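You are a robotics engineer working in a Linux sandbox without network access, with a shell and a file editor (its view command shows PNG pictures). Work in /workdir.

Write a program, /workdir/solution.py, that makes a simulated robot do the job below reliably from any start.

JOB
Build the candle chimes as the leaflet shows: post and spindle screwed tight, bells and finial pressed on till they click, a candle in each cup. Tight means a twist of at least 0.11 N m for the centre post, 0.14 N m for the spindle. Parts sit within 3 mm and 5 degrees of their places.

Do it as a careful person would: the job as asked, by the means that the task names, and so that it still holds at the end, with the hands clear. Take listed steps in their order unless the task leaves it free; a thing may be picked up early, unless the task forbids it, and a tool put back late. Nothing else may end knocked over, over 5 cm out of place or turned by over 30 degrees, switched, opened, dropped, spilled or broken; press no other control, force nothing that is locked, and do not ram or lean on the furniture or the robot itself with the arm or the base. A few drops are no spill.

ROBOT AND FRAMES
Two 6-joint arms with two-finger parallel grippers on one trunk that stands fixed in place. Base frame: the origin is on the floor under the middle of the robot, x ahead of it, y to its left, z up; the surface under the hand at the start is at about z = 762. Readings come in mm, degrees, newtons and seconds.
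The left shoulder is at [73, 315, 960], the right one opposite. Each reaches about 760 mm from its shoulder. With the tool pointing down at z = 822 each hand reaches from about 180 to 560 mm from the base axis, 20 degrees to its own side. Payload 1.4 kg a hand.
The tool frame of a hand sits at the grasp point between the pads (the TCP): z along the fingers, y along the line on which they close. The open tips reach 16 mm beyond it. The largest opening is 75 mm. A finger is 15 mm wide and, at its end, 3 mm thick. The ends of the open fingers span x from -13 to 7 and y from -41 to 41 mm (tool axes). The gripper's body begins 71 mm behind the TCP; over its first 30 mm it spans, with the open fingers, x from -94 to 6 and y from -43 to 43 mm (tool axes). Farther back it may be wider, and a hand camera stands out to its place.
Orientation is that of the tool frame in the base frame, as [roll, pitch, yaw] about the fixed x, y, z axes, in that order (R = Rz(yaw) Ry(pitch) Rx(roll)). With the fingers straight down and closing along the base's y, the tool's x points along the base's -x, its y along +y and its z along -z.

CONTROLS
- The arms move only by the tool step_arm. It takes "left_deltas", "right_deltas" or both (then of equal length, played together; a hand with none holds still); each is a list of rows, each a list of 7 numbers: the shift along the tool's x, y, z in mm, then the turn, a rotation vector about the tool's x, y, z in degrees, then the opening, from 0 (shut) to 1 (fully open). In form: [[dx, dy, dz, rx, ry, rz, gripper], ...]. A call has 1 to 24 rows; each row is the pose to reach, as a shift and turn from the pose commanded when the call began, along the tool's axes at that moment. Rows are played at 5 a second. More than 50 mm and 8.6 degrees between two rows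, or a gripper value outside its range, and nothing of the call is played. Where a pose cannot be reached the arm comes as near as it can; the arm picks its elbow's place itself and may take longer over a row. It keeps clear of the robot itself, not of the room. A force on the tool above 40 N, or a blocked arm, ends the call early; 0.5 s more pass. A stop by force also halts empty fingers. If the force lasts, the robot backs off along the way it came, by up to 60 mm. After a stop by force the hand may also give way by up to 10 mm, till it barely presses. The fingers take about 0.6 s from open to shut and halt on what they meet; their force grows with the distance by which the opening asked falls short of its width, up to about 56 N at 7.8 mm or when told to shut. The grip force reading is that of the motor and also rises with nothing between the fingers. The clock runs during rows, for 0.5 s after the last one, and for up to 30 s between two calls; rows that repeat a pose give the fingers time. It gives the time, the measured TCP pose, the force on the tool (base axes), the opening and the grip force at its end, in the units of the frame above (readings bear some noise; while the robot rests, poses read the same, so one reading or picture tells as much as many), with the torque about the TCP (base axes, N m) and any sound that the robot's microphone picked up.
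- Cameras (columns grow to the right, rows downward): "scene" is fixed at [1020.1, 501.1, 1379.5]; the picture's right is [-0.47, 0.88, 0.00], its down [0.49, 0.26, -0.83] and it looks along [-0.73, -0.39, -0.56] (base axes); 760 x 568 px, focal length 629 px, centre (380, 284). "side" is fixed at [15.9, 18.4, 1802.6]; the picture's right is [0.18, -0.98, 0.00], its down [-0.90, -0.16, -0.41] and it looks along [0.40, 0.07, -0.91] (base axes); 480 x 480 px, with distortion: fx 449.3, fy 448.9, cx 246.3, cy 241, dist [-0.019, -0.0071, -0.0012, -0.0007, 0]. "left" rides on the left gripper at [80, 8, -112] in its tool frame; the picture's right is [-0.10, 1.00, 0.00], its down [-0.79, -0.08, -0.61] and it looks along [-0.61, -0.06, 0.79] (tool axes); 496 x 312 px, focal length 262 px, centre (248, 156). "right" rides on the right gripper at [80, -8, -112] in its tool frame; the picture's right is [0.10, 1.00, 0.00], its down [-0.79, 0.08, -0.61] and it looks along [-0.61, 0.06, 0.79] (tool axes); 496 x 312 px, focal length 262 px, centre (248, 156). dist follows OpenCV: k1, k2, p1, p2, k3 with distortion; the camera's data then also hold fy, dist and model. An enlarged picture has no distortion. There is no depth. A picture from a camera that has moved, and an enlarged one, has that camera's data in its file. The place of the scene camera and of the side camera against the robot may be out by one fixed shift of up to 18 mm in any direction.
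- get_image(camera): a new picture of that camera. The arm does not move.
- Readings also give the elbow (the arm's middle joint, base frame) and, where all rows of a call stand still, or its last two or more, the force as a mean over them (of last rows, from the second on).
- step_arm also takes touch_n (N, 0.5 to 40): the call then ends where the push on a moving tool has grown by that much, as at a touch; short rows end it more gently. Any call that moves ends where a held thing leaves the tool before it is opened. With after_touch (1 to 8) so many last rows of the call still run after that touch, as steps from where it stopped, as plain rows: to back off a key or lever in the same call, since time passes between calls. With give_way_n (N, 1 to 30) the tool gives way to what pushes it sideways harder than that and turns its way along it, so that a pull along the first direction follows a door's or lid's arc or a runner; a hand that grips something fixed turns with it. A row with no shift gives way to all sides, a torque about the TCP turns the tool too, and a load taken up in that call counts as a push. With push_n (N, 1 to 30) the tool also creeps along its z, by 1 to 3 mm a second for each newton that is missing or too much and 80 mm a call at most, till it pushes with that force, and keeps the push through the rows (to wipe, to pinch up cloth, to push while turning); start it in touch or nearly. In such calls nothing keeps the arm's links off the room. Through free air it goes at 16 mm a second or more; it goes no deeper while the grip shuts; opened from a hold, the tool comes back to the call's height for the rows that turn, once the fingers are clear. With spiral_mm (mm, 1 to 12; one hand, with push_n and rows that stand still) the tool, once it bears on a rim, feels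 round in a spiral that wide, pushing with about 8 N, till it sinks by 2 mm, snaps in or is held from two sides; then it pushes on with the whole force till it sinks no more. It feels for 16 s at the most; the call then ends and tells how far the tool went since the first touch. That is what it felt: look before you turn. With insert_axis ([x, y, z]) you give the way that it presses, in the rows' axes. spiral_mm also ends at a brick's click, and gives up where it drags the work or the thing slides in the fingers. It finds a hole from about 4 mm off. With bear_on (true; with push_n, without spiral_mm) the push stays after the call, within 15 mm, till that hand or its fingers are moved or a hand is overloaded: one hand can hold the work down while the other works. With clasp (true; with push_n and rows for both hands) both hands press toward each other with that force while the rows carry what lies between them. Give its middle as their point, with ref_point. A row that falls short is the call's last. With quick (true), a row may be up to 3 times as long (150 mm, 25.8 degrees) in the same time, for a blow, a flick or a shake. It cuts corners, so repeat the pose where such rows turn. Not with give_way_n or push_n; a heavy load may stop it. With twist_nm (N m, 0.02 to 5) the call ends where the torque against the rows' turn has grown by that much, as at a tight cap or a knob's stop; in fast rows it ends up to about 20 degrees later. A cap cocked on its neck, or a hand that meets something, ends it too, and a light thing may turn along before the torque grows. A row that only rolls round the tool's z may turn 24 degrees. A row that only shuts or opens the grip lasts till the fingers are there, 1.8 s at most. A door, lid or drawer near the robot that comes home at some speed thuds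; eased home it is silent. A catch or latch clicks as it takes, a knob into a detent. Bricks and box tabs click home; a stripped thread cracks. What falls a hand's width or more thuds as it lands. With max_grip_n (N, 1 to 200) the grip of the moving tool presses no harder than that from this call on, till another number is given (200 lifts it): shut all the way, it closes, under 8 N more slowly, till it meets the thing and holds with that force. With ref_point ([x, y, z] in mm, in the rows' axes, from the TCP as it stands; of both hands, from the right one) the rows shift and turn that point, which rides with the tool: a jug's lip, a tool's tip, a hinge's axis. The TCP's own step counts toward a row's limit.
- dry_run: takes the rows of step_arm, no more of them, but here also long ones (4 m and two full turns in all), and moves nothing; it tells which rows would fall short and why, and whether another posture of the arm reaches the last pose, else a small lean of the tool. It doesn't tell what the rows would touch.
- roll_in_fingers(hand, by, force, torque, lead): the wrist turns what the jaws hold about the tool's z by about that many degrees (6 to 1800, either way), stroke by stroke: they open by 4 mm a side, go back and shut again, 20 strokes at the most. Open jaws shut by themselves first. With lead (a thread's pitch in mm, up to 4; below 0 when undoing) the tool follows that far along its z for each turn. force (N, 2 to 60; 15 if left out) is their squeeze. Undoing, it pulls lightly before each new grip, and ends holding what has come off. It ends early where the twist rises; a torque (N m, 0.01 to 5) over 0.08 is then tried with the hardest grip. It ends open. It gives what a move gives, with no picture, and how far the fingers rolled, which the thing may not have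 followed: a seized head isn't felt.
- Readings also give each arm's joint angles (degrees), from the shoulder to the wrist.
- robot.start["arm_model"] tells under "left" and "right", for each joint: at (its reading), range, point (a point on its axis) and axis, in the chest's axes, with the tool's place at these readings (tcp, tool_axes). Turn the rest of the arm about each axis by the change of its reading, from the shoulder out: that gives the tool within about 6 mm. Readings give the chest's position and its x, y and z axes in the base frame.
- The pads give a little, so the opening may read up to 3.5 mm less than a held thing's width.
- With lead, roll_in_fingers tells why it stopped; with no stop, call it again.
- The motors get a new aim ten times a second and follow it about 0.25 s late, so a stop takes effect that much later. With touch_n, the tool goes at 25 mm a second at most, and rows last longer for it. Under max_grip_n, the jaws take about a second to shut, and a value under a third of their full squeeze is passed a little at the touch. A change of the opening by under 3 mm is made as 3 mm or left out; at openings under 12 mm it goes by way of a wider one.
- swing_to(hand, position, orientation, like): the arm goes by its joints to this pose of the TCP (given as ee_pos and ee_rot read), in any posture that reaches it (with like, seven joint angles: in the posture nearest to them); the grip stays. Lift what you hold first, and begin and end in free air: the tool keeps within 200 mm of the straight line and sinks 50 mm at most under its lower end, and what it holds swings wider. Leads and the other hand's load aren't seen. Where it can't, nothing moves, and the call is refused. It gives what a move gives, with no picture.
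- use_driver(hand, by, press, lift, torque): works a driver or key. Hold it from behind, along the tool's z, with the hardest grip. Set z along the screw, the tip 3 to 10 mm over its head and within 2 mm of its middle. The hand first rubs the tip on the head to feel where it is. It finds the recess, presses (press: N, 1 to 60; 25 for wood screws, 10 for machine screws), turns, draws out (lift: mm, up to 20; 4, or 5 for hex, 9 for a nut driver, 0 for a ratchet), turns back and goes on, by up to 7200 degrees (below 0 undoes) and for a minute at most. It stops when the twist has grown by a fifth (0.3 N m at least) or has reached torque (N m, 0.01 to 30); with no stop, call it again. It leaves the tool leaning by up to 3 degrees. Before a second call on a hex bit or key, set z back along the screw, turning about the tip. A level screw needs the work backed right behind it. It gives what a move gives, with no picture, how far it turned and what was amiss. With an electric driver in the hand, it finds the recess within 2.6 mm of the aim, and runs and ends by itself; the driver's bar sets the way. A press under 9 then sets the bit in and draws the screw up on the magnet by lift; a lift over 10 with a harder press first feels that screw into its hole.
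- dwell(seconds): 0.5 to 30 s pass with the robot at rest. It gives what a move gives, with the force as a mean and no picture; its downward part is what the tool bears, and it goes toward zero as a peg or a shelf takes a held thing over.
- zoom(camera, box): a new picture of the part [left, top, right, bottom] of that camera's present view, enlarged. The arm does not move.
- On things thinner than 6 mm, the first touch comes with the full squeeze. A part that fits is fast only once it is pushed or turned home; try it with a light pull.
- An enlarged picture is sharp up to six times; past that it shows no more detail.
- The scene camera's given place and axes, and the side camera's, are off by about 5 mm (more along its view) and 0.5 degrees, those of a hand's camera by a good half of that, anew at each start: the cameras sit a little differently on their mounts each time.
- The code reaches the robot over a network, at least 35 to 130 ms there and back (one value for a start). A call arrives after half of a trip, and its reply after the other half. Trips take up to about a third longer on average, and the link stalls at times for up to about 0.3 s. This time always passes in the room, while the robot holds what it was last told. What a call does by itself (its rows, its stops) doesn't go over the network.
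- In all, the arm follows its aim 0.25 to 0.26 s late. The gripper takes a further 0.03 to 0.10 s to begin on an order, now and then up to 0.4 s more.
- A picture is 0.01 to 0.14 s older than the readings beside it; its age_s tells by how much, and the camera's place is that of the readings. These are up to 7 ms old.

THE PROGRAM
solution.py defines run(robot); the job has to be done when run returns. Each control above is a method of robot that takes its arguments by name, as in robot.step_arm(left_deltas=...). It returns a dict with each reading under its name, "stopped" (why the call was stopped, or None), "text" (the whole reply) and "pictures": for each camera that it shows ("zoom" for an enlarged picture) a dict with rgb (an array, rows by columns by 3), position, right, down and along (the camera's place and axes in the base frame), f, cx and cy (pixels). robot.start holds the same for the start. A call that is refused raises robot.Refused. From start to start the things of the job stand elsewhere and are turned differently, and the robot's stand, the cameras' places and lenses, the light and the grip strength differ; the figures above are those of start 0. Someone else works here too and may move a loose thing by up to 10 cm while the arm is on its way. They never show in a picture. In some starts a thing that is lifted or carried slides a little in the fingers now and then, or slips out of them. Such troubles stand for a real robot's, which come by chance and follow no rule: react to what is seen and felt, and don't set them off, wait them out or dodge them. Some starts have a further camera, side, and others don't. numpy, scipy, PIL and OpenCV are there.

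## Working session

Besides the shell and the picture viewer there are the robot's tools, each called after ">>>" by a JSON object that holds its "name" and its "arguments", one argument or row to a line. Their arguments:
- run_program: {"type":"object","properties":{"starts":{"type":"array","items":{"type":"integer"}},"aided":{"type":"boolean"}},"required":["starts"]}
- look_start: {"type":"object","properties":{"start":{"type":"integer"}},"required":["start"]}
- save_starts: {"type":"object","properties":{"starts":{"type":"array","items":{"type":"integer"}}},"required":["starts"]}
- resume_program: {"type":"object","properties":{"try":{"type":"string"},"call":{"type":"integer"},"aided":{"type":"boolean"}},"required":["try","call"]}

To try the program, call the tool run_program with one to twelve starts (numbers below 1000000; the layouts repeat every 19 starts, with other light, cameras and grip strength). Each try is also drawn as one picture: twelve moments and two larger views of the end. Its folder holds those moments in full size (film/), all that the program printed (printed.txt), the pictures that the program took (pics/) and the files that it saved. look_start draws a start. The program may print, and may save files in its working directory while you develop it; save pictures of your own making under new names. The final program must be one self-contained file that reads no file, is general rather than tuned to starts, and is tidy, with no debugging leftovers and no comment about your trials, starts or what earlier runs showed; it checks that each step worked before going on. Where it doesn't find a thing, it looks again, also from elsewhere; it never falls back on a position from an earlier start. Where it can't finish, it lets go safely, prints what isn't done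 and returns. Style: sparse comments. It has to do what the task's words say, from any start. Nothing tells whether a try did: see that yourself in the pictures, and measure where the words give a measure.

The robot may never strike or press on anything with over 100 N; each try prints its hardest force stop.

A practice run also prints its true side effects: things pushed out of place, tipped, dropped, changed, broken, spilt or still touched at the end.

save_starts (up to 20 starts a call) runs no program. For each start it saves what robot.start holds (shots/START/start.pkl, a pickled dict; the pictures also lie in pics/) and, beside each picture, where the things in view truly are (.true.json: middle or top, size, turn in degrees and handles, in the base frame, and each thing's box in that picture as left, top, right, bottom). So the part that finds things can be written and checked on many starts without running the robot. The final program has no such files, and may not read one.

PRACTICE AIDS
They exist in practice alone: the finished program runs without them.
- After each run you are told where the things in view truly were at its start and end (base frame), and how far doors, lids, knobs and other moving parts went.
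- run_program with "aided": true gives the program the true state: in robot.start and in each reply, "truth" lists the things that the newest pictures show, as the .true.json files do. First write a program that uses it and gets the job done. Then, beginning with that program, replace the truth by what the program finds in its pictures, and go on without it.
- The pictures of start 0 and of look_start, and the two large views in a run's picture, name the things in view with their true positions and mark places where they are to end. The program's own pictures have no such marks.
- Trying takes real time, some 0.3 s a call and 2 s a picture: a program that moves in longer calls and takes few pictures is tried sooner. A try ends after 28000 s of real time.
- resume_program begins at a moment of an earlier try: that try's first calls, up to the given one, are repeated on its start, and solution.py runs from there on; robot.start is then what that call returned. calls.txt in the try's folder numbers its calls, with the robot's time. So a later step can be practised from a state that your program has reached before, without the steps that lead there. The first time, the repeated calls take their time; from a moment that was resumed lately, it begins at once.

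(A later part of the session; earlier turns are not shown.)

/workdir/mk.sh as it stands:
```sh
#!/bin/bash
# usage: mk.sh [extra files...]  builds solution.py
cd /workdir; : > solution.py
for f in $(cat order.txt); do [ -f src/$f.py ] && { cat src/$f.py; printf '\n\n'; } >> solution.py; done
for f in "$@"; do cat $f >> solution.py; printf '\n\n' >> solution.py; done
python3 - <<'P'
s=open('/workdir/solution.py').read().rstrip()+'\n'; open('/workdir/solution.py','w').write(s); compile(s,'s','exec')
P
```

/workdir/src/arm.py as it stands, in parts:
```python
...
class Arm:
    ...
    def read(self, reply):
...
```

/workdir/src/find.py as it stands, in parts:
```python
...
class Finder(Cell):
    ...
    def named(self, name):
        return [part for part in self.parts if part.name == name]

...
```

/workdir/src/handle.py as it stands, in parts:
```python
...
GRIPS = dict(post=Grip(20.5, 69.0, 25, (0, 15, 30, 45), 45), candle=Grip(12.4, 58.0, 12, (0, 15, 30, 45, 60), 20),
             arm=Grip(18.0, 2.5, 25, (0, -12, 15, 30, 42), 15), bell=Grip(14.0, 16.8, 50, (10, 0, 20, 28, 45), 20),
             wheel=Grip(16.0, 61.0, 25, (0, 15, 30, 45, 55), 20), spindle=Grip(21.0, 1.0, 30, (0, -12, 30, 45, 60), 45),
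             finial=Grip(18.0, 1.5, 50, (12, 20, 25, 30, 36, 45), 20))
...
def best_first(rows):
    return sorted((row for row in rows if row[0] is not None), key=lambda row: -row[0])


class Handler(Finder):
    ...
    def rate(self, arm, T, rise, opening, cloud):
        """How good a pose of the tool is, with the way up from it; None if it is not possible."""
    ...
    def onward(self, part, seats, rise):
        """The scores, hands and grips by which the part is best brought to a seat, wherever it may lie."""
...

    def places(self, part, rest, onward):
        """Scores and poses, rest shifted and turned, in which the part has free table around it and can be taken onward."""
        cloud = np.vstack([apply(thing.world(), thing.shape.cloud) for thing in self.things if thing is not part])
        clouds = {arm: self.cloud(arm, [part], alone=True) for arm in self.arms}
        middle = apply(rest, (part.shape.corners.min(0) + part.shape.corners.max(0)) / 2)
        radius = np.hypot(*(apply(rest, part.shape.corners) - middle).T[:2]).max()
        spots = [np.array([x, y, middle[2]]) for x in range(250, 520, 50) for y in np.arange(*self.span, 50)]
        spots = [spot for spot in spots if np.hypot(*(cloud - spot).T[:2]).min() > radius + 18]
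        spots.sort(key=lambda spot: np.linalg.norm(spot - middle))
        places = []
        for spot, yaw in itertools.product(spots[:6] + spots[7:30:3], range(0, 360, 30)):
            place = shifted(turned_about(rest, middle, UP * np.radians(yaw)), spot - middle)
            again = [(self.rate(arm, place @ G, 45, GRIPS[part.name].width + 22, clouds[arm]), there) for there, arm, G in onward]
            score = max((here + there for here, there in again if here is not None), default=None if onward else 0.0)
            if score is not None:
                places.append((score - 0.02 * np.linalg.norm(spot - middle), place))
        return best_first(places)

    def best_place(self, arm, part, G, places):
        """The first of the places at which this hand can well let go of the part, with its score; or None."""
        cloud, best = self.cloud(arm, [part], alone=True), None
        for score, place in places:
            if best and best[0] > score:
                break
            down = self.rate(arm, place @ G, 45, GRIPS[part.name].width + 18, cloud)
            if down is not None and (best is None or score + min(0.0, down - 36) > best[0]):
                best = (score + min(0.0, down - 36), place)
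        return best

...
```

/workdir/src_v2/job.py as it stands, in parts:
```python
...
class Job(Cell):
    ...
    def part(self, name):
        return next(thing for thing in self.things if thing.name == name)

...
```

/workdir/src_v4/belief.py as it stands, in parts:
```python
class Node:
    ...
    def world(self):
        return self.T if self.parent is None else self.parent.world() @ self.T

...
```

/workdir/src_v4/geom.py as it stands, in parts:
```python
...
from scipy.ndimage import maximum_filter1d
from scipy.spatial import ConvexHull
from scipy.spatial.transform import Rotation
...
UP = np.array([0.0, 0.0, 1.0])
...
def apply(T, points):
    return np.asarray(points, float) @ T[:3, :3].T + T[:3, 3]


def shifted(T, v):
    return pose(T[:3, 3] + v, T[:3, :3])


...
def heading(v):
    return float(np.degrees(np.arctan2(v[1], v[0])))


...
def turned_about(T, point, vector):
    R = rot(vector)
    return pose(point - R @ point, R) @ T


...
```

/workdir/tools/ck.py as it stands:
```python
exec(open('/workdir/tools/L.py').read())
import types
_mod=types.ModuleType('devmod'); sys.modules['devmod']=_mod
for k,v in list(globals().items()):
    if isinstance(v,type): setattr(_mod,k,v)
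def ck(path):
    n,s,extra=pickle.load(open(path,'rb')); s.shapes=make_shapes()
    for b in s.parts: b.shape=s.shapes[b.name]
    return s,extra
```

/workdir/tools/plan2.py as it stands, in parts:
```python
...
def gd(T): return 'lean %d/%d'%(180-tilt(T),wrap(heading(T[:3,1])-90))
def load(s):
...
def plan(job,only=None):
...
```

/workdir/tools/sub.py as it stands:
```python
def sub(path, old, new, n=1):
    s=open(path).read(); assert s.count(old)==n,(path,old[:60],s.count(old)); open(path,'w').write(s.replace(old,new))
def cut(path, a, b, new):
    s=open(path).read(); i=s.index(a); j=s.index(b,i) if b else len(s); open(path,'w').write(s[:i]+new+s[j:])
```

```bash
cd /workdir && export OMP_NUM_THREADS=1 OPENBLAS_NUM_THREADS=1; cat > /tmp/a.py <<'P'
__name__='x'
exec(open('/workdir/tools/plan2.py').read())
job=load(11); p=job.named('arm')[0]
_pl=job.places
def places(part,rest,onward):
    r=_pl(part,rest,onward)
    if part is p:
        print('onward',[(int(s),a.name,gd(G)) for s,a,G in onward])
        print([(int(s),T[:2,3].round(),int(heading(T[:3,0]))) for s,T in r])
        cloud = np.vstack([apply(thing.world(), thing.shape.cloud) for thing in job.things if thing is not part])
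        print(job.span)
        for x in range(250,520,25): print(x,[int(np.hypot(*(cloud - [x,y,0]).T[:2]).min()) for y in np.arange(-450,500,25)])
    return r
job.places=places
print(plan(job,['arm'])[-1])
P
python3 /tmp/a.py
```

```text
onward [(40, 'left', 'lean 14/135'), (40, 'left', 'lean 14/45'), (38, 'right', 'lean 14/135'), (38, 'right', 'lean 14/-45')]
[(81, array([500., 148.]), -159), (81, array([500., 148.]), -69), (80, array([500., 148.]), -39), (80, array([500., 148.]), -129), (79, array([500., 148.]), 170), (79, array([500., 148.]), -99), (78, array([500., 148.]), -9), (77, array([500., 148.]), 140), (77, array([500., 148.]), 20), (76, array([500., 148.]), 110)]
(np.float64(-251.54116483222117), np.float64(359.25397209936716))
250 [152, 130, 108, 86, 67, 51, 35, 26, 24, 27, 37, 53, 32, 14, 8, 26, 50, 31, 10, 2, 1, 2, 1, 3, 19, 13, 0, 13, 36, 60, 40, 22, 14, 24, 43, 65, 89, 113]
275 [143, 119, 96, 74, 52, 32, 16, 3, 3, 5, 19, 34, 30, 6, 0, 21, 45, 21, 3, 2, 2, 0, 2, 1, 7, 31, 25, 32, 48, 69, 57, 44, 39, 45, 59, 78, 99, 120]
300 [137, 113, 88, 64, 40, 18, 0, 2, 1, 2, 2, 21, 38, 21, 0, 24, 42, 17, 2, 0, 2, 0, 0, 0, 2, 27, 50, 55, 57, 57, 57, 57, 57, 56, 58, 68, 85, 105]
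325 [134, 110, 85, 60, 36, 12, 1, 0, 1, 0, 2, 15, 38, 26, 2, 18, 42, 19, 1, 2, 1, 1, 0, 1, 5, 29, 32, 32, 32, 32, 32, 32, 32, 31, 34, 49, 71, 94]
350 [133, 108, 84, 59, 34, 9, 1, 0, 2, 2, 2, 13, 38, 33, 13, 20, 43, 27, 5, 2, 2, 2, 1, 0, 14, 22, 8, 7, 7, 7, 7, 7, 7, 7, 15, 39, 63, 88]
375 [137, 113, 88, 64, 40, 18, 1, 3, 1, 1, 3, 22, 43, 48, 36, 40, 55, 40, 21, 6, 1, 3, 1, 11, 28, 21, 3, 1, 1, 3, 1, 2, 2, 2, 13, 38, 63, 88]
400 [142, 119, 95, 73, 53, 31, 15, 5, 1, 8, 16, 33, 55, 69, 61, 62, 55, 48, 40, 27, 19, 17, 22, 32, 46, 21, 3, 1, 1, 3, 1, 1, 2, 2, 13, 38, 63, 88]
425 [149, 129, 108, 86, 66, 49, 34, 26, 22, 26, 36, 51, 62, 53, 46, 39, 31, 24, 18, 18, 39, 42, 46, 54, 50, 29, 20, 20, 20, 20, 20, 20, 21, 21, 25, 43, 66, 90]
450 [127, 117, 110, 101, 84, 69, 57, 49, 47, 50, 51, 44, 37, 29, 23, 15, 8, 5, 1, 8, 32, 56, 70, 77, 64, 50, 45, 26, 1, 1, 9, 32, 46, 46, 48, 60, 78, 99]
475 [105, 93, 86, 79, 71, 64, 57, 51, 42, 34, 27, 20, 13, 9, 2, 5, 4, 2, 4, 1, 25, 48, 72, 96, 84, 73, 53, 30, 14, 11, 19, 36, 59, 71, 72, 80, 95, 113]
500 [86, 71, 62, 54, 47, 40, 32, 26, 18, 12, 5, 2, 4, 10, 3, 5, 2, 7, 1, 3, 18, 41, 65, 89, 106, 85, 64, 47, 39, 36, 42, 53, 71, 92, 97, 103, 115, 130]
arm NONE turn(10) NONE
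```

```bash
cd /workdir && export OMP_NUM_THREADS=1 OPENBLAS_NUM_THREADS=1; python3 - <<'P'
exec(open('/workdir/tools/sub.py').read())
cut('src/handle.py','    def places(self','    def best_place','''    def places(self, part, rest, onward):
        """Scores and poses, rest shifted and turned, in which the part has free table around it and can be taken onward."""
        others = cKDTree(np.vstack([apply(thing.world(), thing.shape.cloud)[:, :2] for thing in self.things if thing is not part]))
        clouds = {arm: self.cloud(arm, [part], alone=True) for arm in self.arms}
        middle = apply(rest, (part.shape.corners.min(0) + part.shape.corners.max(0)) / 2)
        free, places = [], []
        for x, y, yaw in itertools.product(range(240, 520, 35), np.arange(*self.span, 35), range(0, 360, 30)):
            shift = [x, y, middle[2]] - middle
            place = shifted(turned_about(rest, middle, UP * np.radians(yaw)), shift)
            room = others.query(apply(place, part.shape.cloud[::3])[:, :2], distance_upper_bound=50)[0].min()
            free.append((0.2 * min(room - 50, 0) - 0.02 * np.linalg.norm(shift) if room > 19 else None, place))
        free = best_first(free)
        for ease, place in free[:48] + [free[48 + k] for k in self.random.permutation(len(free[48:]))[:140]]:
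            again = [(self.rate(arm, place @ G, 45, GRIPS[part.name].width + 22, clouds[arm]), there) for there, arm, G in onward]
            places.append((max((ease + here + there for here, there in again if here is not None), default=None if onward else ease), place))
        return best_first(places)

''')
sub('src/geom.py','import ConvexHull','import ConvexHull, cKDTree')
P
(python3 tools/plan2.py 11,1,5,6,8 arm,spindle,finial > /tmp/p1.txt &  python3 tools/plan2.py 9,10,13,15,17,18 arm,spindle,finial > /tmp/p2.txt; wait); cat /tmp/p1.txt /tmp/p2.txt
```

```text
11 DRAW spindle[(17, 'right', 'lean 0/3', 17, array([ 283., -132.])), (17, 'right', 'lean 10/19', 12, array([ 280., -118.])), (15, 'right', 'lean 10/19', 4, array([313., -85.])), (14, 'left', 'lean 0/3', 16, array([ 295., -104.])), (13, 'left', 'lean 15/19', 7, array([300., -55.])), (12, 'left', 'lean 17/19', 7, array([300., -89.])), (11, 'right', 'lean 10/3', 18, array([ 284., -130.])), (7, 'left', 'lean 17/19', 5, array([ 315., -108.])), (7, 'left', 'lean 15/3', 21, array([361., -48.])), (6, 'right', 'lean 17/3', 27, array([317., -94.]))]; arm NONE turn(123) 71r lean 0/-9 slant 0 roll 0 stand 21 to [379. -76.] (4s); spin 84r lean 21/43; fini 77l lean 27/84
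 1 arm 82l lean 29/-32; spin 84r lean 21/50; fini NONE turn(121) 79l lean 14/53 slant 0 roll 0 stand 175 to [366. 348.] (4s)
 5 arm 83l lean 14/-1; spin 70r lean 44/-1; fini NONE turn(108) 74l lean 10/84 slant 0 roll -9 stand 166 to [371. 329.] (4s)
 6 arm 83l lean 30/-69; spin 87r lean 11/18; fini 53l lean 50/-41 turn(98) 77l lean 14/-41 slant 0 roll 0 stand 83 to [343. 273.] (5s)
 8 arm 81l lean 30/-98; spin 83l lean 11/-88; fini NONE turn(118) 83l lean 0/42 slant 0 roll 0 stand 33 to [242. 455.] (5s)
 9 arm 82r lean 15/6; spin NONE turn(111) 79l lean 14/-68 slant 0 roll 0 stand 167 to [490. 162.] (4s); fini 81l lean 17/110
10 arm 83r lean 15/11; spin 82r lean 22/-36; fini NONE turn(124) 76l lean 15/-38 slant 0 roll 0 stand 165 to [269.  32.] (4s)
13 arm 84l lean 14/-93; spin NONE turn(125) 83r lean 15/14 slant 0 roll 0 stand 29 to [ 267. -283.] (6s); fini 68l lean 49/14
15 arm 83r lean 15/-38; spin 63r lean 11/-65 turn(107) 86r lean 0/-65 slant 0 roll 0 stand 126 to [ 314. -173.] (6s); fini 82l lean 15/67
17 arm 80l lean 30/-76; spin 73l lean 44/-31; fini 64l lean 49/9 turn(122) 84l lean 0/9 slant 0 roll 0 stand 136 to [373. 407.] (5s)
18 arm 72l lean 12/-40; spin NONE turn(126) 81r lean 14/64 slant 0 roll 0 stand 130 to [284. -74.] (6s); fini 76r lean 5/100
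```

```bash
cd /workdir && for d in $(ls shots | sort -n); do echo -n "$d:$(ls shots/$d/pics | grep -c 'side.png') "; done; echo; grep -h "TROUBLE" runs/02*/log.txt runs/017*/log.txt | cut -c1-60 | sed 's/ t[0-9]* #.*//' | sort | uniq -c | sort -rn | head -30; cat > exp/cfg.py <<'P'
UNTIL=99
NO_SIDE=lambda st: int(abs(st['left_ee_pos'][0])*10)%3==0
P
./mk.sh dev.py exp/cfg.py
```

```text
0:1 1:1 2:1 3:1 4:1 5:1 6:1 7:1 8:1 9:1 10:1 11:1 12:1 13:1 14:1 15:1 16:1 17:1 18:1 
     14 TROUBLE Trouble('no way to take the candle')
      8 TROUBLE Trouble('no way to take the arm')
      6 TROUBLE Trouble('no way to take the spindle')
      6 TROUBLE Trouble('no way to take the bell')
      5 TROUBLE Trouble('no way to take the finial')
      5 TROUBLE Trouble("the candle doesn't sit right")
      4 TROUBLE Trouble('the spindle lies otherwise')
      3 TROUBLE Trouble('the post would not go on')
      3 TROUBLE Trouble('the arm was stopped on its way')
      2 TROUBLE Trouble('the spindle has slipped out')
      2 TROUBLE Trouble('a candle leans')
      2 TROUBLE Slipped('the spindle has slipped')
      2 TROUBLE Lost("the wheel isn't where it was")
      1 TROUBLE Trouble('the hand met something over the arm') t705 
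      1 TROUBLE Trouble('the hand met something over the arm') t666 
      1 TROUBLE Trouble('the arm lies otherwise')
      1 TROUBLE Trouble('no way to take the post')
      1 TROUBLE Slipped('the arm has slipped')
      1 TROUBLE Lost("the post isn't where it was")
      1 TROUBLE Lost("the bell isn't where it was")
```

>>> {"name": "run_program", "arguments": {
  "starts": [33,34,35,40,45,48,49,36,39,43]
}}

```text
start 33: the program ran to its end; ended at 1244 s after 1000 calls; force stops 0; side effects: none; picture: runs/028_start33/film.png
truly, at the start (base frame, mm): chime base middle [404.0, 9.0, 779.0], turned 29.0 degrees; chime candle middle [521.0, 317.0, 818.0], turned -66.0 degrees; chime candle middle [539.0, 275.0, 818.0], turned -66.0 degrees; chime candle middle [557.0, 234.0, 818.0], turned -66.0 degrees; chime candle middle [575.0, 193.0, 818.0], turned -66.0 degrees; bell arm middle [310.0, -171.0, 775.0], turned -174.0 degrees; vane wheel middle [377.0, -323.0, 806.0], turned 99.0 degrees; centre post middle [558.0, -111.0, 830.0], turned -92.0 degrees; spindle middle [469.0, -170.0, 773.0], turned 58.0 degrees; bell middle [418.0, 220.0, 777.0], turned -60.0 degrees; bell middle [327.0, 365.0, 777.0], turned -115.0 degrees; flame finial middle [292.0, 265.0, 771.0], turned -129.0 degrees; candle rack middle [548.0, 255.0, 775.0], turned -66.0 degrees; leaflet middle [730.0, -147.0, 895.0], turned -96.0 degrees
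truly, at the end (base frame, mm): chime base middle [404.0, 9.0, 779.0], turned 29.0 degrees; chime candle middle [420.0, 63.0, 822.0], turned -30.0 degrees; chime candle middle [351.0, 25.0, 822.0], turned -131.0 degrees; chime candle middle [459.0, -7.0, 822.0], turned -113.0 degrees; chime candle middle [389.0, -44.0, 822.0], turned -70.0 degrees; bell arm middle [404.0, 9.0, 912.0], turned -145.0 degrees; vane wheel middle [404.0, 9.0, 963.0], turned 142.0 degrees; centre post middle [404.0, 9.0, 853.0], turned -83.0 degrees; spindle middle [404.0, 9.0, 951.0], turned -133.0 degrees; bell middle [452.0, 42.0, 921.0], turned -87.0 degrees; bell middle [357.0, -25.0, 921.0], turned -178.0 degrees; flame finial middle [404.0, 9.0, 1018.0], turned 119.0 degrees; travel candle middle [70.0, -620.0, 758.0], turned -168.0 degrees; tea light box middle [80.0, -720.0, 757.0], turned 178.0 degrees; votive box middle [-35.0, -620.0, 761.0], turned 176.0 degrees; candle rack middle [541.0, 257.0, 775.0], turned -66.0 degrees

start 34: the program did not end by itself; ended at 53 s after 27 calls; force stops 0; side effects: none; picture: runs/028_start34/film.png
truly, at the start (base frame, mm): chime base middle [374.0, 3.0, 779.0], turned 41.0 degrees; chime candle middle [502.0, 298.0, 818.0], turned -82.0 degrees; chime candle middle [509.0, 253.0, 818.0], turned -82.0 degrees; chime candle middle [515.0, 208.0, 818.0], turned -82.0 degrees; chime candle middle [521.0, 164.0, 818.0], turned -82.0 degrees; bell arm middle [298.0, -298.0, 775.0], turned 126.0 degrees; vane wheel middle [479.0, -266.0, 806.0], turned 88.0 degrees; centre post middle [430.0, -143.0, 830.0], turned -100.0 degrees; spindle middle [354.0, -182.0, 773.0], turned -105.0 degrees; bell middle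 [428.0, 172.0, 777.0], turned 40.0 degrees; bell middle [300.0, 229.0, 777.0], turned -55.0 degrees; flame finial middle [364.0, 232.0, 771.0], turned 68.0 degrees; leaflet middle [682.0, -144.0, 895.0], turned -95.0 degrees; candle rack middle [512.0, 231.0, 775.0], turned -82.0 degrees
truly, at the end (base frame, mm): chime base middle [374.0, 3.0, 779.0], turned 41.0 degrees; chime candle middle [502.0, 298.0, 818.0], turned -82.0 degrees; chime candle middle [509.0, 253.0, 818.0], turned -82.0 degrees; chime candle middle [515.0, 208.0, 818.0], turned -82.0 degrees; chime candle middle [521.0, 164.0, 818.0], turned -82.0 degrees; bell arm middle [298.0, -298.0, 775.0], turned 126.0 degrees; vane wheel middle [479.0, -266.0, 806.0], turned 88.0 degrees; centre post middle [430.0, -143.0, 830.0], turned -100.0 degrees; spindle middle [354.0, -182.0, 773.0], turned -105.0 degrees; bell middle [428.0, 172.0, 777.0], turned 40.0 degrees; bell middle [300.0, 229.0, 777.0], turned -55.0 degrees; flame finial middle [364.0, 232.0, 771.0], turned 68.0 degrees; travel candle middle [70.0, -570.0, 758.0], turned -168.0 degrees; tea light box middle [80.0, -670.0, 757.0], turned 178.0 degrees; candle rack middle [512.0, 231.0, 775.0], turned -82.0 degrees

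start 35: the program ran to its end; ended at 1325 s after 1028 calls; force stops 0; side effects: none; picture: runs/028_start35/film.png
truly, at the start (base frame, mm): chime base middle [455.0, 27.0, 779.0], turned 92.0 degrees; chime candle middle [491.0, 434.0, 818.0], turned -75.0 degrees; chime candle middle [502.0, 391.0, 818.0], turned -75.0 degrees; chime candle middle [513.0, 347.0, 818.0], turned -75.0 degrees; chime candle middle [525.0, 304.0, 818.0], turned -75.0 degrees; bell arm middle [302.0, -181.0, 775.0], turned 71.0 degrees; vane wheel middle [461.0, -255.0, 806.0], turned 177.0 degrees; centre post middle [513.0, -132.0, 830.0], turned -88.0 degrees; spindle middle [349.0, 166.0, 773.0], turned -138.0 degrees; bell middle [262.0, 211.0, 777.0], turned -38.0 degrees; bell middle [419.0, 404.0, 777.0], turned -142.0 degrees; flame finial middle [475.0, 210.0, 771.0], turned -68.0 degrees; candle rack middle [508.0, 369.0, 775.0], turned -75.0 degrees
truly, at the end (base frame, mm): chime base middle [456.0, 29.0, 779.0], turned 93.0 degrees; chime candle middle [414.0, 66.0, 822.0], turned -137.0 degrees; chime candle middle [494.0, 71.0, 822.0], turned -52.0 degrees; chime candle middle [418.0, -13.0, 822.0], turned -176.0 degrees; chime candle middle [497.0, -8.0, 822.0], turned -53.0 degrees; bell arm middle [455.0, 28.0, 912.0], turned 94.0 degrees; vane wheel middle [455.0, 29.0, 963.0], turned -142.0 degrees; centre post middle [456.0, 29.0, 853.0], turned -65.0 degrees; spindle middle [456.0, 29.0, 951.0], turned 117.0 degrees; bell middle [451.0, 86.0, 921.0], turned 15.0 degrees; bell middle [459.0, -30.0, 921.0], turned 170.0 degrees; flame finial middle [455.0, 29.0, 1018.0], turned 133.0 degrees; travel candle middle [70.0, -520.0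, 758.0], turned -168.0 degrees; tea light box middle [80.0, -620.0, 757.0], turned 178.0 degrees; candle rack middle [498.0, 368.0, 775.0], turned -75.0 degrees; votive box middle [-35.0, -520.0, 761.0], turned 176.0 degrees

start 40: the program ran to its end; ended at 1440 s after 1104 calls; force stops 0; side effects: none; picture: runs/028_start40/film.png
truly, at the start (base frame, mm): chime base middle [311.0, 26.0, 779.0], turned -85.0 degrees; chime candle middle [291.0, 319.0, 818.0], turned -87.0 degrees; chime candle middle [293.0, 274.0, 818.0], turned -87.0 degrees; chime candle middle [295.0, 229.0, 818.0], turned -87.0 degrees; chime candle middle [297.0, 184.0, 818.0], turned -87.0 degrees; bell arm middle [202.0, -203.0, 775.0], turned -83.0 degrees; vane wheel middle [384.0, -224.0, 806.0], turned 112.0 degrees; centre post middle [336.0, -90.0, 830.0], turned -105.0 degrees; spindle middle [463.0, -3.0, 773.0], turned -142.0 degrees; bell middle [361.0, 393.0, 777.0], turned -21.0 degrees; bell middle [486.0, 495.0, 777.0], turned -176.0 degrees; flame finial middle [272.0, 396.0, 771.0], turned 22.0 degrees; candle rack middle [294.0, 251.0, 775.0], turned -87.0 degrees; leaflet middle [620.0, 14.0, 895.0], turned -85.0 degrees
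truly, at the end (base frame, mm): chime base middle [311.0, 25.0, 779.0], turned -85.0 degrees; chime candle middle [268.0, 65.0, 822.0], turned 104.0 degrees; chime candle middle [348.0, 72.0, 822.0], turned -72.0 degrees; chime candle middle [275.0, -17.0, 822.0], turned -115.0 degrees; chime candle middle [354.0, -10.0, 822.0], turned -96.0 degrees; bell arm middle [311.0, 25.0, 912.0], turned -174.0 degrees; vane wheel middle [306.0, 90.0, 879.0], turned -161.0 degrees; centre post middle [311.0, 25.0, 853.0], turned -104.0 degrees; spindle middle [311.0, 25.0, 951.0], turned -86.0 degrees; bell middle [369.0, 31.0, 921.0], turned -94.0 degrees; bell middle [254.0, 19.0, 921.0], turned 110.0 degrees; flame finial middle [300.0, 107.0, 828.0], turned -154.0 degrees; candle rack middle [293.0, 252.0, 775.0], turned -88.0 degrees; flapjack middle [473.0, 794.0, 779.0], turned -171.0 degrees
stopped it can't find the finial

start 45: the program ran to its end; ended at 1392 s after 1120 calls; force stops 0; side effects: none; picture: runs/028_start45/film.png
truly, at the start (base frame, mm): chime base middle [383.0, -45.0, 779.0], turned -5.0 degrees; chime candle middle [577.0, 272.0, 818.0], turned -91.0 degrees; chime candle middle [576.0, 227.0, 818.0], turned -91.0 degrees; chime candle middle [576.0, 182.0, 818.0], turned -91.0 degrees; chime candle middle [575.0, 137.0, 818.0], turned -91.0 degrees; bell arm middle [546.0, -56.0, 775.0], turned -110.0 degrees; vane wheel middle [461.0, -310.0, 806.0], turned -136.0 degrees; centre post middle [500.0, -190.0, 830.0], turned -93.0 degrees; spindle middle [333.0, -175.0, 773.0], turned -52.0 degrees; bell middle [451.0, 284.0, 777.0], turned 46.0 degrees; bell middle [387.0, 134.0, 777.0], turned 99.0 degrees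; flame finial middle [391.0, 305.0, 771.0], turned 49.0 degrees; flapjack middle [573.0, 694.0, 779.0], turned -171.0 degrees; leaflet middle [730.0, -131.0, 895.0], turned -84.0 degrees
truly, at the end (base frame, mm): chime base middle [384.0, -44.0, 779.0], turned -5.0 degrees; chime candle middle [426.0, -9.0, 822.0], turned -153.0 degrees; chime candle middle [348.0, -1.0, 822.0], turned -122.0 degrees; chime candle middle [420.0, -87.0, 822.0], turned -73.0 degrees; chime candle middle [342.0, -80.0, 822.0], turned -115.0 degrees; bell arm middle [384.0, -45.0, 912.0], turned -95.0 degrees; vane wheel middle [383.0, -44.0, 963.0], turned -108.0 degrees; centre post middle [384.0, -44.0, 853.0], turned -66.0 degrees; spindle middle [384.0, -44.0, 951.0], turned -169.0 degrees; bell middle [389.0, 13.0, 921.0], turned 12.0 degrees; bell middle [379.0, -102.0, 921.0], turned 68.0 degrees; flame finial middle [385.0, -43.0, 1018.0], turned 139.0 degrees; travel candle middle [70.0, -620.0, 758.0], turned -168.0 degrees; tea light box middle [80.0, -720.0, 757.0], turned 178.0 degrees; flapjack middle [573.0, 694.0, 779.0], turned -171.0 degrees

start 48: the program ran to its end; ended at 1443 s after 1162 calls; force stops 0; side effects: none; picture: runs/028_start48/film.png
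truly, at the start (base frame, mm): chime base middle [434.0, 12.0, 779.0], turned 19.0 degrees; chime candle middle [423.0, 290.0, 818.0], turned -88.0 degrees; chime candle middle [425.0, 245.0, 818.0], turned -88.0 degrees; chime candle middle [427.0, 200.0, 818.0], turned -88.0 degrees; chime candle middle [428.0, 155.0, 818.0], turned -88.0 degrees; bell arm middle [323.0, -198.0, 775.0], turned -4.0 degrees; vane wheel middle [307.0, -314.0, 806.0], turned -70.0 degrees; centre post middle [424.0, -171.0, 830.0], turned -127.0 degrees; spindle middle [236.0, -98.0, 773.0], turned -73.0 degrees; bell middle [320.0, 193.0, 777.0], turned 92.0 degrees; bell middle [212.0, 130.0, 777.0], turned 55.0 degrees; flame finial middle [574.0, 193.0, 771.0], turned 141.0 degrees; candle rack middle [426.0, 223.0, 775.0], turned -88.0 degrees
truly, at the end (base frame, mm): chime base middle [434.0, 12.0, 779.0], turned 19.0 degrees; chime candle middle [384.0, 37.0, 822.0], turned -121.0 degrees; chime candle middle [458.0, 62.0, 822.0], turned -42.0 degrees; chime candle middle [410.0, -38.0, 822.0], turned 178.0 degrees; chime candle middle [485.0, -14.0, 822.0], turned -58.0 degrees; bell arm middle [434.0, 13.0, 912.0], turned 18.0 degrees; vane wheel middle [434.0, 12.0, 963.0], turned -37.0 degrees; centre post middle [434.0, 12.0, 853.0], turned -117.0 degrees; spindle middle [434.0, 12.0, 951.0], turned -139.0 degrees; bell middle [379.0, -6.0, 921.0], turned 68.0 degrees; bell middle [489.0, 31.0, 921.0], turned 127.0 degrees; flame finial middle [434.0, 12.0, 1018.0], turned -121.0 degrees; candle rack middle [423.0, 219.0, 775.0], turned -88.0 degrees; travel candle middle [20.0, -620.0, 758.0], turned -168.0 degrees; tea light box middle [30.0, -720.0, 757.0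], turned 178.0 degrees

start 49: the program ran to its end; ended at 667 s after 487 calls; force stops 0; side effects: none; picture: runs/028_start49/film.png
truly, at the start (base frame, mm): chime base middle [303.0, 69.0, 779.0], turned 87.0 degrees; chime candle middle [380.0, 357.0, 818.0], turned -90.0 degrees; chime candle middle [380.0, 312.0, 818.0], turned -90.0 degrees; chime candle middle [380.0, 267.0, 818.0], turned -90.0 degrees; chime candle middle [380.0, 222.0, 818.0], turned -90.0 degrees; bell arm middle [202.0, -241.0, 775.0], turned -100.0 degrees; vane wheel middle [335.0, -252.0, 806.0], turned 162.0 degrees; centre post middle [269.0, -97.0, 830.0], turned -62.0 degrees; spindle middle [176.0, -49.0, 773.0], turned -147.0 degrees; bell middle [232.0, 199.0, 777.0], turned -149.0 degrees; bell middle [219.0, 347.0, 777.0], turned -105.0 degrees; flame finial middle [453.0, 270.0, 771.0], turned 84.0 degrees; candle rack middle [380.0, 290.0, 775.0], turned -90.0 degrees; leaflet middle [585.0, -163.0, 895.0], turned -73.0 degrees
truly, at the end (base frame, mm): chime base middle [303.0, 69.0, 779.0], turned 87.0 degrees; chime candle middle [380.0, 357.0, 818.0], turned -90.0 degrees; chime candle middle [380.0, 312.0, 818.0], turned -90.0 degrees; chime candle middle [380.0, 267.0, 818.0], turned -90.0 degrees; chime candle middle [380.0, 222.0, 818.0], turned -90.0 degrees; bell arm middle [202.0, -241.0, 775.0], turned -100.0 degrees; vane wheel middle [323.0, -185.0, 806.0], turned 164.0 degrees; centre post middle [303.0, 69.0, 853.0], turned -48.0 degrees; spindle middle [176.0, -49.0, 773.0], turned -147.0 degrees; bell middle [232.0, 199.0, 777.0], turned -149.0 degrees; bell middle [219.0, 347.0, 777.0], turned -105.0 degrees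; flame finial middle [453.0, 270.0, 771.0], turned 84.0 degrees; candle rack middle [380.0, 290.0, 775.0], turned -90.0 degrees; tea light box middle [-20.0, -670.0, 757.0], turned 178.0 degrees; flapjack middle [473.0, 744.0, 779.0], turned -171.0 degrees; flapjack middle [506.0, 750.0, 779.0], turned -171.0 degrees
stopped the spindle isn't where it was

start 36: the program ran to its end; ended at 1609 s after 1342 calls; force stops 0; side effects: none; picture: runs/028_start36/film.png
truly, at the start (base frame, mm): chime base middle [499.0, 72.0, 779.0], turned -167.0 degrees; chime candle middle [633.0, 403.0, 818.0], turned -113.0 degrees; chime candle middle [616.0, 362.0, 818.0], turned -113.0 degrees; chime candle middle [598.0, 320.0, 818.0], turned -113.0 degrees; chime candle middle [581.0, 279.0, 818.0], turned -113.0 degrees; bell arm middle [318.0, -89.0, 775.0], turned -92.0 degrees; vane wheel middle [459.0, -231.0, 806.0], turned -15.0 degrees; centre post middle [534.0, -68.0, 830.0], turned -108.0 degrees; spindle middle [433.0, -88.0, 773.0], turned 125.0 degrees; bell middle [333.0, 282.0, 777.0], turned -17.0 degrees; bell middle [339.0, 162.0, 777.0], turned -90.0 degrees; flame finial middle [390.0, 419.0, 771.0], turned -171.0 degrees
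truly, at the end (base frame, mm): chime base middle [499.0, 72.0, 779.0], turned -165.0 degrees; chime candle middle [527.0, 119.0, 822.0], turned -163.0 degrees; chime candle middle [451.0, 101.0, 822.0], turned -141.0 degrees; chime candle middle [546.0, 44.0, 822.0], turned 157.0 degrees; chime candle middle [470.0, 24.0, 822.0], turned -105.0 degrees; bell arm middle [498.0, 72.0, 912.0], turned -76.0 degrees; vane wheel middle [498.0, 72.0, 963.0], turned 12.0 degrees; centre post middle [499.0, 72.0, 853.0], turned -80.0 degrees; spindle middle [499.0, 72.0, 951.0], turned -176.0 degrees; bell middle [512.0, 16.0, 921.0], turned -31.0 degrees; bell middle [485.0, 128.0, 921.0], turned -83.0 degrees; flame finial middle [498.0, 72.0, 1018.0], turned 138.0 degrees; travel candle middle [120.0, -520.0, 758.0], turned -168.0 degrees; tea light box middle [130.0, -620.0, 757.0], turned 178.0 degrees; beeswax bar middle [15.0, -720.0, 751.0], turned 177.0 degrees; candle rack middle [592.0, 342.0, 775.0], turned -112.0 degrees

start 39: the program ran to its end; ended at 1291 s after 976 calls; force stops 0; side effects: none; picture: runs/028_start39/film.png
truly, at the start (base frame, mm): chime base middle [400.0, 21.0, 779.0], turned -92.0 degrees; chime candle middle [501.0, 319.0, 818.0], turned -92.0 degrees; chime candle middle [499.0, 274.0, 818.0], turned -92.0 degrees; chime candle middle [497.0, 229.0, 818.0], turned -92.0 degrees; chime candle middle [496.0, 184.0, 818.0], turned -92.0 degrees; bell arm middle [357.0, -153.0, 775.0], turned -18.0 degrees; vane wheel middle [446.0, -346.0, 806.0], turned -31.0 degrees; centre post middle [493.0, -93.0, 830.0], turned -87.0 degrees; spindle middle [227.0, -21.0, 773.0], turned 29.0 degrees; bell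 middle [219.0, 76.0, 777.0], turned 162.0 degrees; bell middle [413.0, 172.0, 777.0], turned 134.0 degrees; flame finial middle [545.0, 387.0, 771.0], turned 54.0 degrees; candle rack middle [498.0, 252.0, 775.0], turned -92.0 degrees; flapjack middle [523.0, 694.0, 779.0], turned -171.0 degrees; leaflet middle [679.0, 35.0, 895.0], turned -86.0 degrees; flapjack middle [556.0, 700.0, 779.0], turned -171.0 degrees
truly, at the end (base frame, mm): chime base middle [400.0, 21.0, 779.0], turned -93.0 degrees; chime candle middle [364.0, 62.0, 822.0], turned -124.0 degrees; chime candle middle [442.0, 58.0, 822.0], turned -74.0 degrees; chime candle middle [359.0, -16.0, 822.0], turned 166.0 degrees; chime candle middle [438.0, -20.0, 822.0], turned -113.0 degrees; bell arm middle [401.0, 20.0, 912.0], turned -3.0 degrees; vane wheel middle [401.0, 21.0, 963.0], turned 14.0 degrees; centre post middle [400.0, 21.0, 853.0], turned -64.0 degrees; spindle middle [400.0, 21.0, 951.0], turned -165.0 degrees; bell middle [343.0, 23.0, 921.0], turned 136.0 degrees; bell middle [459.0, 17.0, 921.0], turned 129.0 degrees; flame finial middle [401.0, 21.0, 1018.0], turned 151.0 degrees; travel candle middle [20.0, -620.0, 758.0], turned -168.0 degrees; candle rack middle [496.0, 252.0, 775.0], turned -92.0 degrees; flapjack middle [523.0, 694.0, 779.0], turned -171.0 degrees; tea light box middle [30.0, -720.0, 757.0], turned 178.0 degrees

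start 43: the program ran to its end; ended at 1468 s after 1113 calls; force stops 0; side effects: none; picture: runs/028_start43/film.png
truly, at the start (base frame, mm): chime base middle [403.0, 50.0, 779.0], turned 25.0 degrees; chime candle middle [479.0, 355.0, 818.0], turned -89.0 degrees; chime candle middle [480.0, 310.0, 818.0], turned -89.0 degrees; chime candle middle [481.0, 265.0, 818.0], turned -89.0 degrees; chime candle middle [482.0, 220.0, 818.0], turned -89.0 degrees; bell arm middle [382.0, -106.0, 775.0], turned -17.0 degrees; vane wheel middle [401.0, -260.0, 806.0], turned -66.0 degrees; centre post middle [522.0, -109.0, 830.0], turned -97.0 degrees; spindle middle [567.0, -155.0, 773.0], turned 154.0 degrees; bell middle [393.0, 235.0, 777.0], turned 107.0 degrees; bell middle [374.0, 465.0, 777.0], turned 50.0 degrees; flame finial middle [595.0, 325.0, 771.0], turned 84.0 degrees; candle rack middle [480.0, 287.0, 775.0], turned -89.0 degrees
truly, at the end (base frame, mm): chime base middle [403.0, 50.0, 779.0], turned 25.0 degrees; chime candle middle [422.0, 102.0, 822.0], turned -56.0 degrees; chime candle middle [351.0, 68.0, 822.0], turned -113.0 degrees; chime candle middle [457.0, 29.0, 822.0], turned -114.0 degrees; chime candle middle [384.0, -3.0, 822.0], turned -175.0 degrees; bell arm middle [403.0, 50.0, 912.0], turned -66.0 degrees; vane wheel middle [403.0, 50.0, 963.0], turned -34.0 degrees; centre post middle [403.0, 50.0, 853.0], turned -68.0 degrees; spindle middle [403.0, 50.0, 951.0], turned -98.0 degrees; bell middle [379.0, 102.0, 921.0], turned 80.0 degrees; bell middle [427.0, -3.0, 921.0], turned -18.0 degrees; flame finial middle [403.0, 50.0, 1018.0], turned -168.0 degrees; tea light box middle [80.0, -670.0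, 757.0], turned 178.0 degrees; candle rack middle [478.0, 288.0, 775.0], turned -89.0 degrees
```

```bash
cd /workdir; for s in 33 34 35 40 45 48 49 36 39 43; do echo "== $s $(grep -c 'NO SIDE' runs/028_start$s/log.txt)"; grep -h "TROUBLE\|SWEEP\|STOPPED\|CRASH\|^END\|LEAN" runs/028_start$s/log.txt | cut -c1-200 | awk '/LEAN/{printf "%s%s ", substr($2,1,1),$3; next}{print}'; echo; done; tail -20 runs/028_start34/log.txt | cut -c1-250; cat runs/028_start34/printed.txt | tail; tail -5 runs/028_start34/calls.txt | cut -c1-200
```

```text
== 33 0
SWEEP 0 
c0.7 c0.2 c0.4 c0.4 c0.4 c6.0 c0.9 c0.2 c0.2 w3.8 w0.1 c0.9 c3.2 c1.9 c0.8 END t1244 cpu137 

== 34 0
SWEEP 0 

== 35 0
SWEEP 0 
c0.2 c0.1 c1.8 c0.0 c0.1 c0.3 c3.9 c1.6 c0.0 w3.7 w0.2 c0.1 c0.5 c1.4 c0.6 END t1325 cpu130 

== 40 1
SWEEP 0 
c0.2 c0.5 c0.2 c0.1 TROUBLE Trouble("the spindle doesn't sit right") t699 #542 verify:1882 <leave:1874 <start_thread:1974 <screw_on:2080 <perform:2151 <build:2176 
c0.5 c3.0 c1.0 c0.2 c0.3 w2.8 TROUBLE Lost("the finial isn't where it was") t1288 #990 verify:1879 <leave:1874 <straighten:1922 <crown:2076 <perform:2151 <build:2176 
STOPPED Missing("it can't find the finial") Traceback (most recent call last):
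END t1440 cpu167 

== 45 1
SWEEP 0 
c0.2 c1.0 TROUBLE Trouble("the candle doesn't sit right") t487 #347 verify:1882 <leave:1874 <place:1886 <place_candle:1935 <perform:2151 <build:2176 
c0.4 c0.3 c0.1 c2.9 TROUBLE Trouble("the candle doesn't sit right") t1252 #987 verify:1882 <leave:1874 <straighten:1922 <place_wheel:1942 <perform:2151 <build:2176 
c0.1 c1.2 c0.2 c1.6 w1.5 c0.1 c1.8 c0.2 c0.2 END t1392 cpu141 

== 48 0
SWEEP 0 
c0.2 c0.2 c0.1 c0.3 c4.0 c0.2 c0.1 c0.3 c0.3 w2.8 w3.5 w0.1 c1.9 c0.2 c0.5 c0.2 END t1443 cpu159 

== 49 0
SWEEP 0 
TROUBLE Lost("the spindle isn't where it was") t399 #253 check:1646 <approach:1665 <grasp:1686 <lift:1703 <move:1752 <draw_out:1929 <place_candle:1933 <perform:2151 <build:2176 
TROUBLE Lost("the spindle isn't where it was") t431 #282 check:1646 <approach:1665 <grasp:1686 <lift:1703 <move:1752 <draw_out:1929 <place_candle:1933 <perform:2151 <build:2176 
TROUBLE Lost("the spindle isn't where it was") t462 #311 check:1646 <approach:1665 <grasp:1686 <lift:1703 <move:1752 <draw_out:1929 <place_candle:1933 <perform:2151 <build:2176 
TROUBLE Lost("the spindle isn't where it was") t495 #340 check:1646 <approach:1665 <grasp:1686 <lift:1703 <move:1752 <draw_out:1929 <place_candle:1933 <perform:2151 <build:2176 
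TROUBLE Lost("the spindle isn't where it was") t526 #368 check:1646 <approach:1665 <grasp:1686 <lift:1703 <move:1752 <draw_out:1929 <place_candle:1933 <perform:2151 <build:2176 
TROUBLE Lost("the spindle isn't where it was") t558 #397 check:1646 <approach:1665 <grasp:1686 <lift:1703 <move:1752 <draw_out:1929 <place_candle:1933 <perform:2151 <build:2176 
TROUBLE Lost("the spindle isn't where it was") t589 #424 check:1646 <approach:1665 <grasp:1686 <lift:1703 <move:1752 <draw_out:1929 <place_candle:1933 <perform:2151 <build:2176 
TROUBLE Lost("the spindle isn't where it was") t621 #452 check:1646 <approach:1665 <grasp:1686 <lift:1703 <move:1752 <draw_out:1929 <place_candle:1933 <perform:2151 <build:2176 
STOPPED Lost("the spindle isn't where it was") Traceback (most recent call last):
END t667 cpu209 

== 36 0
SWEEP 0 
TROUBLE Trouble('no free way') t126 #91 travel:1001 <park:1039 <screw:2016 <screw_on:2081 <perform:2151 <build:2176 
c0.6 TROUBLE Lost("the candle isn't where it was") t465 #300 verify:1879 <leave:1874 <place:1886 <place_candle:1935 <perform:2151 <build:2176 
c0.7 c1.5 c0.3 TROUBLE Trouble('the arm lies askew') t610 #451 place_arm:1950 <perform:2151 <build:2176 
TROUBLE Trouble('the arm lies askew') t661 #511 place_arm:1950 <perform:2151 <build:2176 
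c0.3 c0.1 c3.9 c3.6 c0.8 c0.3 TROUBLE Trouble('no way to take the finial') t1435 #1154 take:1742 <bring:1860 <press_on:2071 <crown:2075 <perform:2151 <build:2176 
w3.5 w2.7 w0.2 c0.2 c0.6 c1.2 c0.4 END t1608 cpu199 

== 39 0
SWEEP 0 
c0.3 c1.3 c0.5 c0.2 c0.2 c3.5 c0.6 c0.4 c0.3 w0.1 c0.2 c1.1 c0.4 c0.1 END t1291 cpu134 

== 43 0
SWEEP 0 
c0.3 c0.2 c0.2 c0.1 TROUBLE Trouble('no way to take the spindle') t664 #503 take:1742 <bring:1860 <start_thread:1966 <screw_on:2080 <perform:2151 <build:2176 
TROUBLE Slipped('the spindle has slipped') t702 #530 command:886 <play:910 <travel:1011 <put_aside:1764 <move:1753 <take:1739 <bring:1860 <start_thread:1966 <screw_on:2080 <perform:2151 <build:2176 
TROUBLE Lost("the wheel isn't where it was") t738 #577 review:1658 <check:1647 <approach:1665 <grasp:1686 <lift:1703 <move:1752 <take:1739 <bring:1860 <start_thread:1966 <screw_on:2080 <perform:2151 <
c0.2 c3.3 c0.1 c0.1 w0.1 c0.2 c3.8 c0.0 c0.1 END t1468 cpu181 

   @15 right: base 76/1.8 
  #16 t25 R6 35.9mm 28.2d g75 > 284.7 -90.3 989.9 F1,1,1 M-0.05 op75.1 sq0   
 chart right @17 
  #18 t28 R12 380.7mm 66.1d g75 > 250.2 -469.8 985.5 F-2,4,-3 M-0.05 op75.1 sq0   
  #19 t35 L14 427.7mm 83.7d g75 > 309.3 48.9 996.2 F2,-1,1 M-0.03 op75.1 sq0   
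 chart left @20 
   @20 left: base 86/4.7 
  #21 t39 L14 430.9mm 83.4d g75 > 250.5 469.3 983.7 F1,0,1 M-0.02 op75.1 sq0   
  #22 t42 R14 425.5mm 83.6d g75 > 307.6 -49.3 995.4 F-0,-0,-1 M-0.01 op75.1 sq0   
 chart right @23 
   @23 right: base 79/1.6 
  #24 t46 R14 424.2mm 83.6d g75 > 249.6 -470.0 985.4 F0,-1,1 M-0.02 op75.1 sq0   
 chart scene @25 
   @25 scene: base 87/22.5 
 guess rack 0.90 at [513.1 230.9 762. ] cpu2.9 
   @26 scene: rack 89/4.3 cand 98/1.6 cand 98/1.0 cand 98/0.8 cand 97/0.7 
 confirm rack True [512.1 229.  775. ] 
 guess wheel 0.30 at [ 454.4 -293.2  762. ] cpu0.5 
 guess post 0.29 at [323.3  13.7 762. ] cpu0.1 
 guess arm 0.66 at [ 294.3 -301.9  762. ] cpu1.6 
23 42.4 s get_image
24 46.4 s step_arm
25 46.5 s get_image
26 50.5 s zoom
27 53.1 s zoom
```

```bash
cd /workdir && cat /sys/fs/cgroup/memory.events /sys/fs/cgroup/memory.max /sys/fs/cgroup/memory.peak 2>/dev/null; dmesg 2>/dev/null | tail -5; free -m; ls -la runs/028_start34 | head -30; df -h /workdir | tail -1; du -sh runs
```

```text
               total        used        free      shared  buff/cache   available
Mem:            3984         351        3660          13         192        3633
Swap:              0           0           0
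total 2344
drwxr-xr-x   4 agent agent    4096 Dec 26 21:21 .
drwxr-xr-x 102 agent agent    4096 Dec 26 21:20 ..
-rw-r--r--   1 agent agent   47154 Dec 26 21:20 c0002_side.jpg
-rw-r--r--   1 agent agent  104448 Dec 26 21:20 c0004_scene.jpg
-rw-r--r--   1 agent agent   28209 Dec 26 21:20 c0006_left.jpg
-rw-r--r--   1 agent agent   34001 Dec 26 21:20 c0008_left.jpg
-rw-r--r--   1 agent agent   31434 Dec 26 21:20 c0010_left.jpg
-rw-r--r--   1 agent agent   28907 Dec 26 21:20 c0013_right.jpg
-rw-r--r--   1 agent agent   33322 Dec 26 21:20 c0015_right.jpg
-rw-r--r--   1 agent agent   32366 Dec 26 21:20 c0017_right.jpg
-rw-r--r--   1 agent agent   34909 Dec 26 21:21 c0020_left.jpg
-rw-r--r--   1 agent agent   35088 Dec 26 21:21 c0023_right.jpg
-rw-r--r--   1 agent agent  104159 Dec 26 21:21 c0025_scene.jpg
-rw-r--r--   1 agent agent   33042 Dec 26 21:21 calls.pkl
-rw-r--r--   1 agent agent     497 Jan  1  1970 calls.txt
drwxr-xr-x   2 agent agent    4096 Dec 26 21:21 film
-rw-r--r--   1 agent agent 1298152 Jan  1  1970 film.png
-rw-r--r--   1 agent agent    1858 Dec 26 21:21 log.txt
drwxr-xr-x   2 agent agent    4096 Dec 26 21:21 pics
-rw-r--r--   1 agent agent       0 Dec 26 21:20 printed.txt
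-rw-r--r--   1 agent agent  116468 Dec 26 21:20 solution.py
-rw-r--r--   1 agent agent   64779 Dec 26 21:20 v0003_side.jpg
-rw-r--r--   1 agent agent   33665 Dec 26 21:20 v0008_left.jpg
-rw-r--r--   1 agent agent   32838 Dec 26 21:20 v0015_right.jpg
-rw-r--r--   1 agent agent   33754 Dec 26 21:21 v0020_left.jpg
-rw-r--r--   1 agent agent   34477 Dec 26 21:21 v0023_right.jpg
-rw-r--r--   1 agent agent   94587 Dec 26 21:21 v0025_scene.jpg
-rw-r--r--   1 agent agent   71171 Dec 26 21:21 v0026_scene.jpg
/dev/vda        252G  9.4G   72G  12% /
7.0G	runs
```

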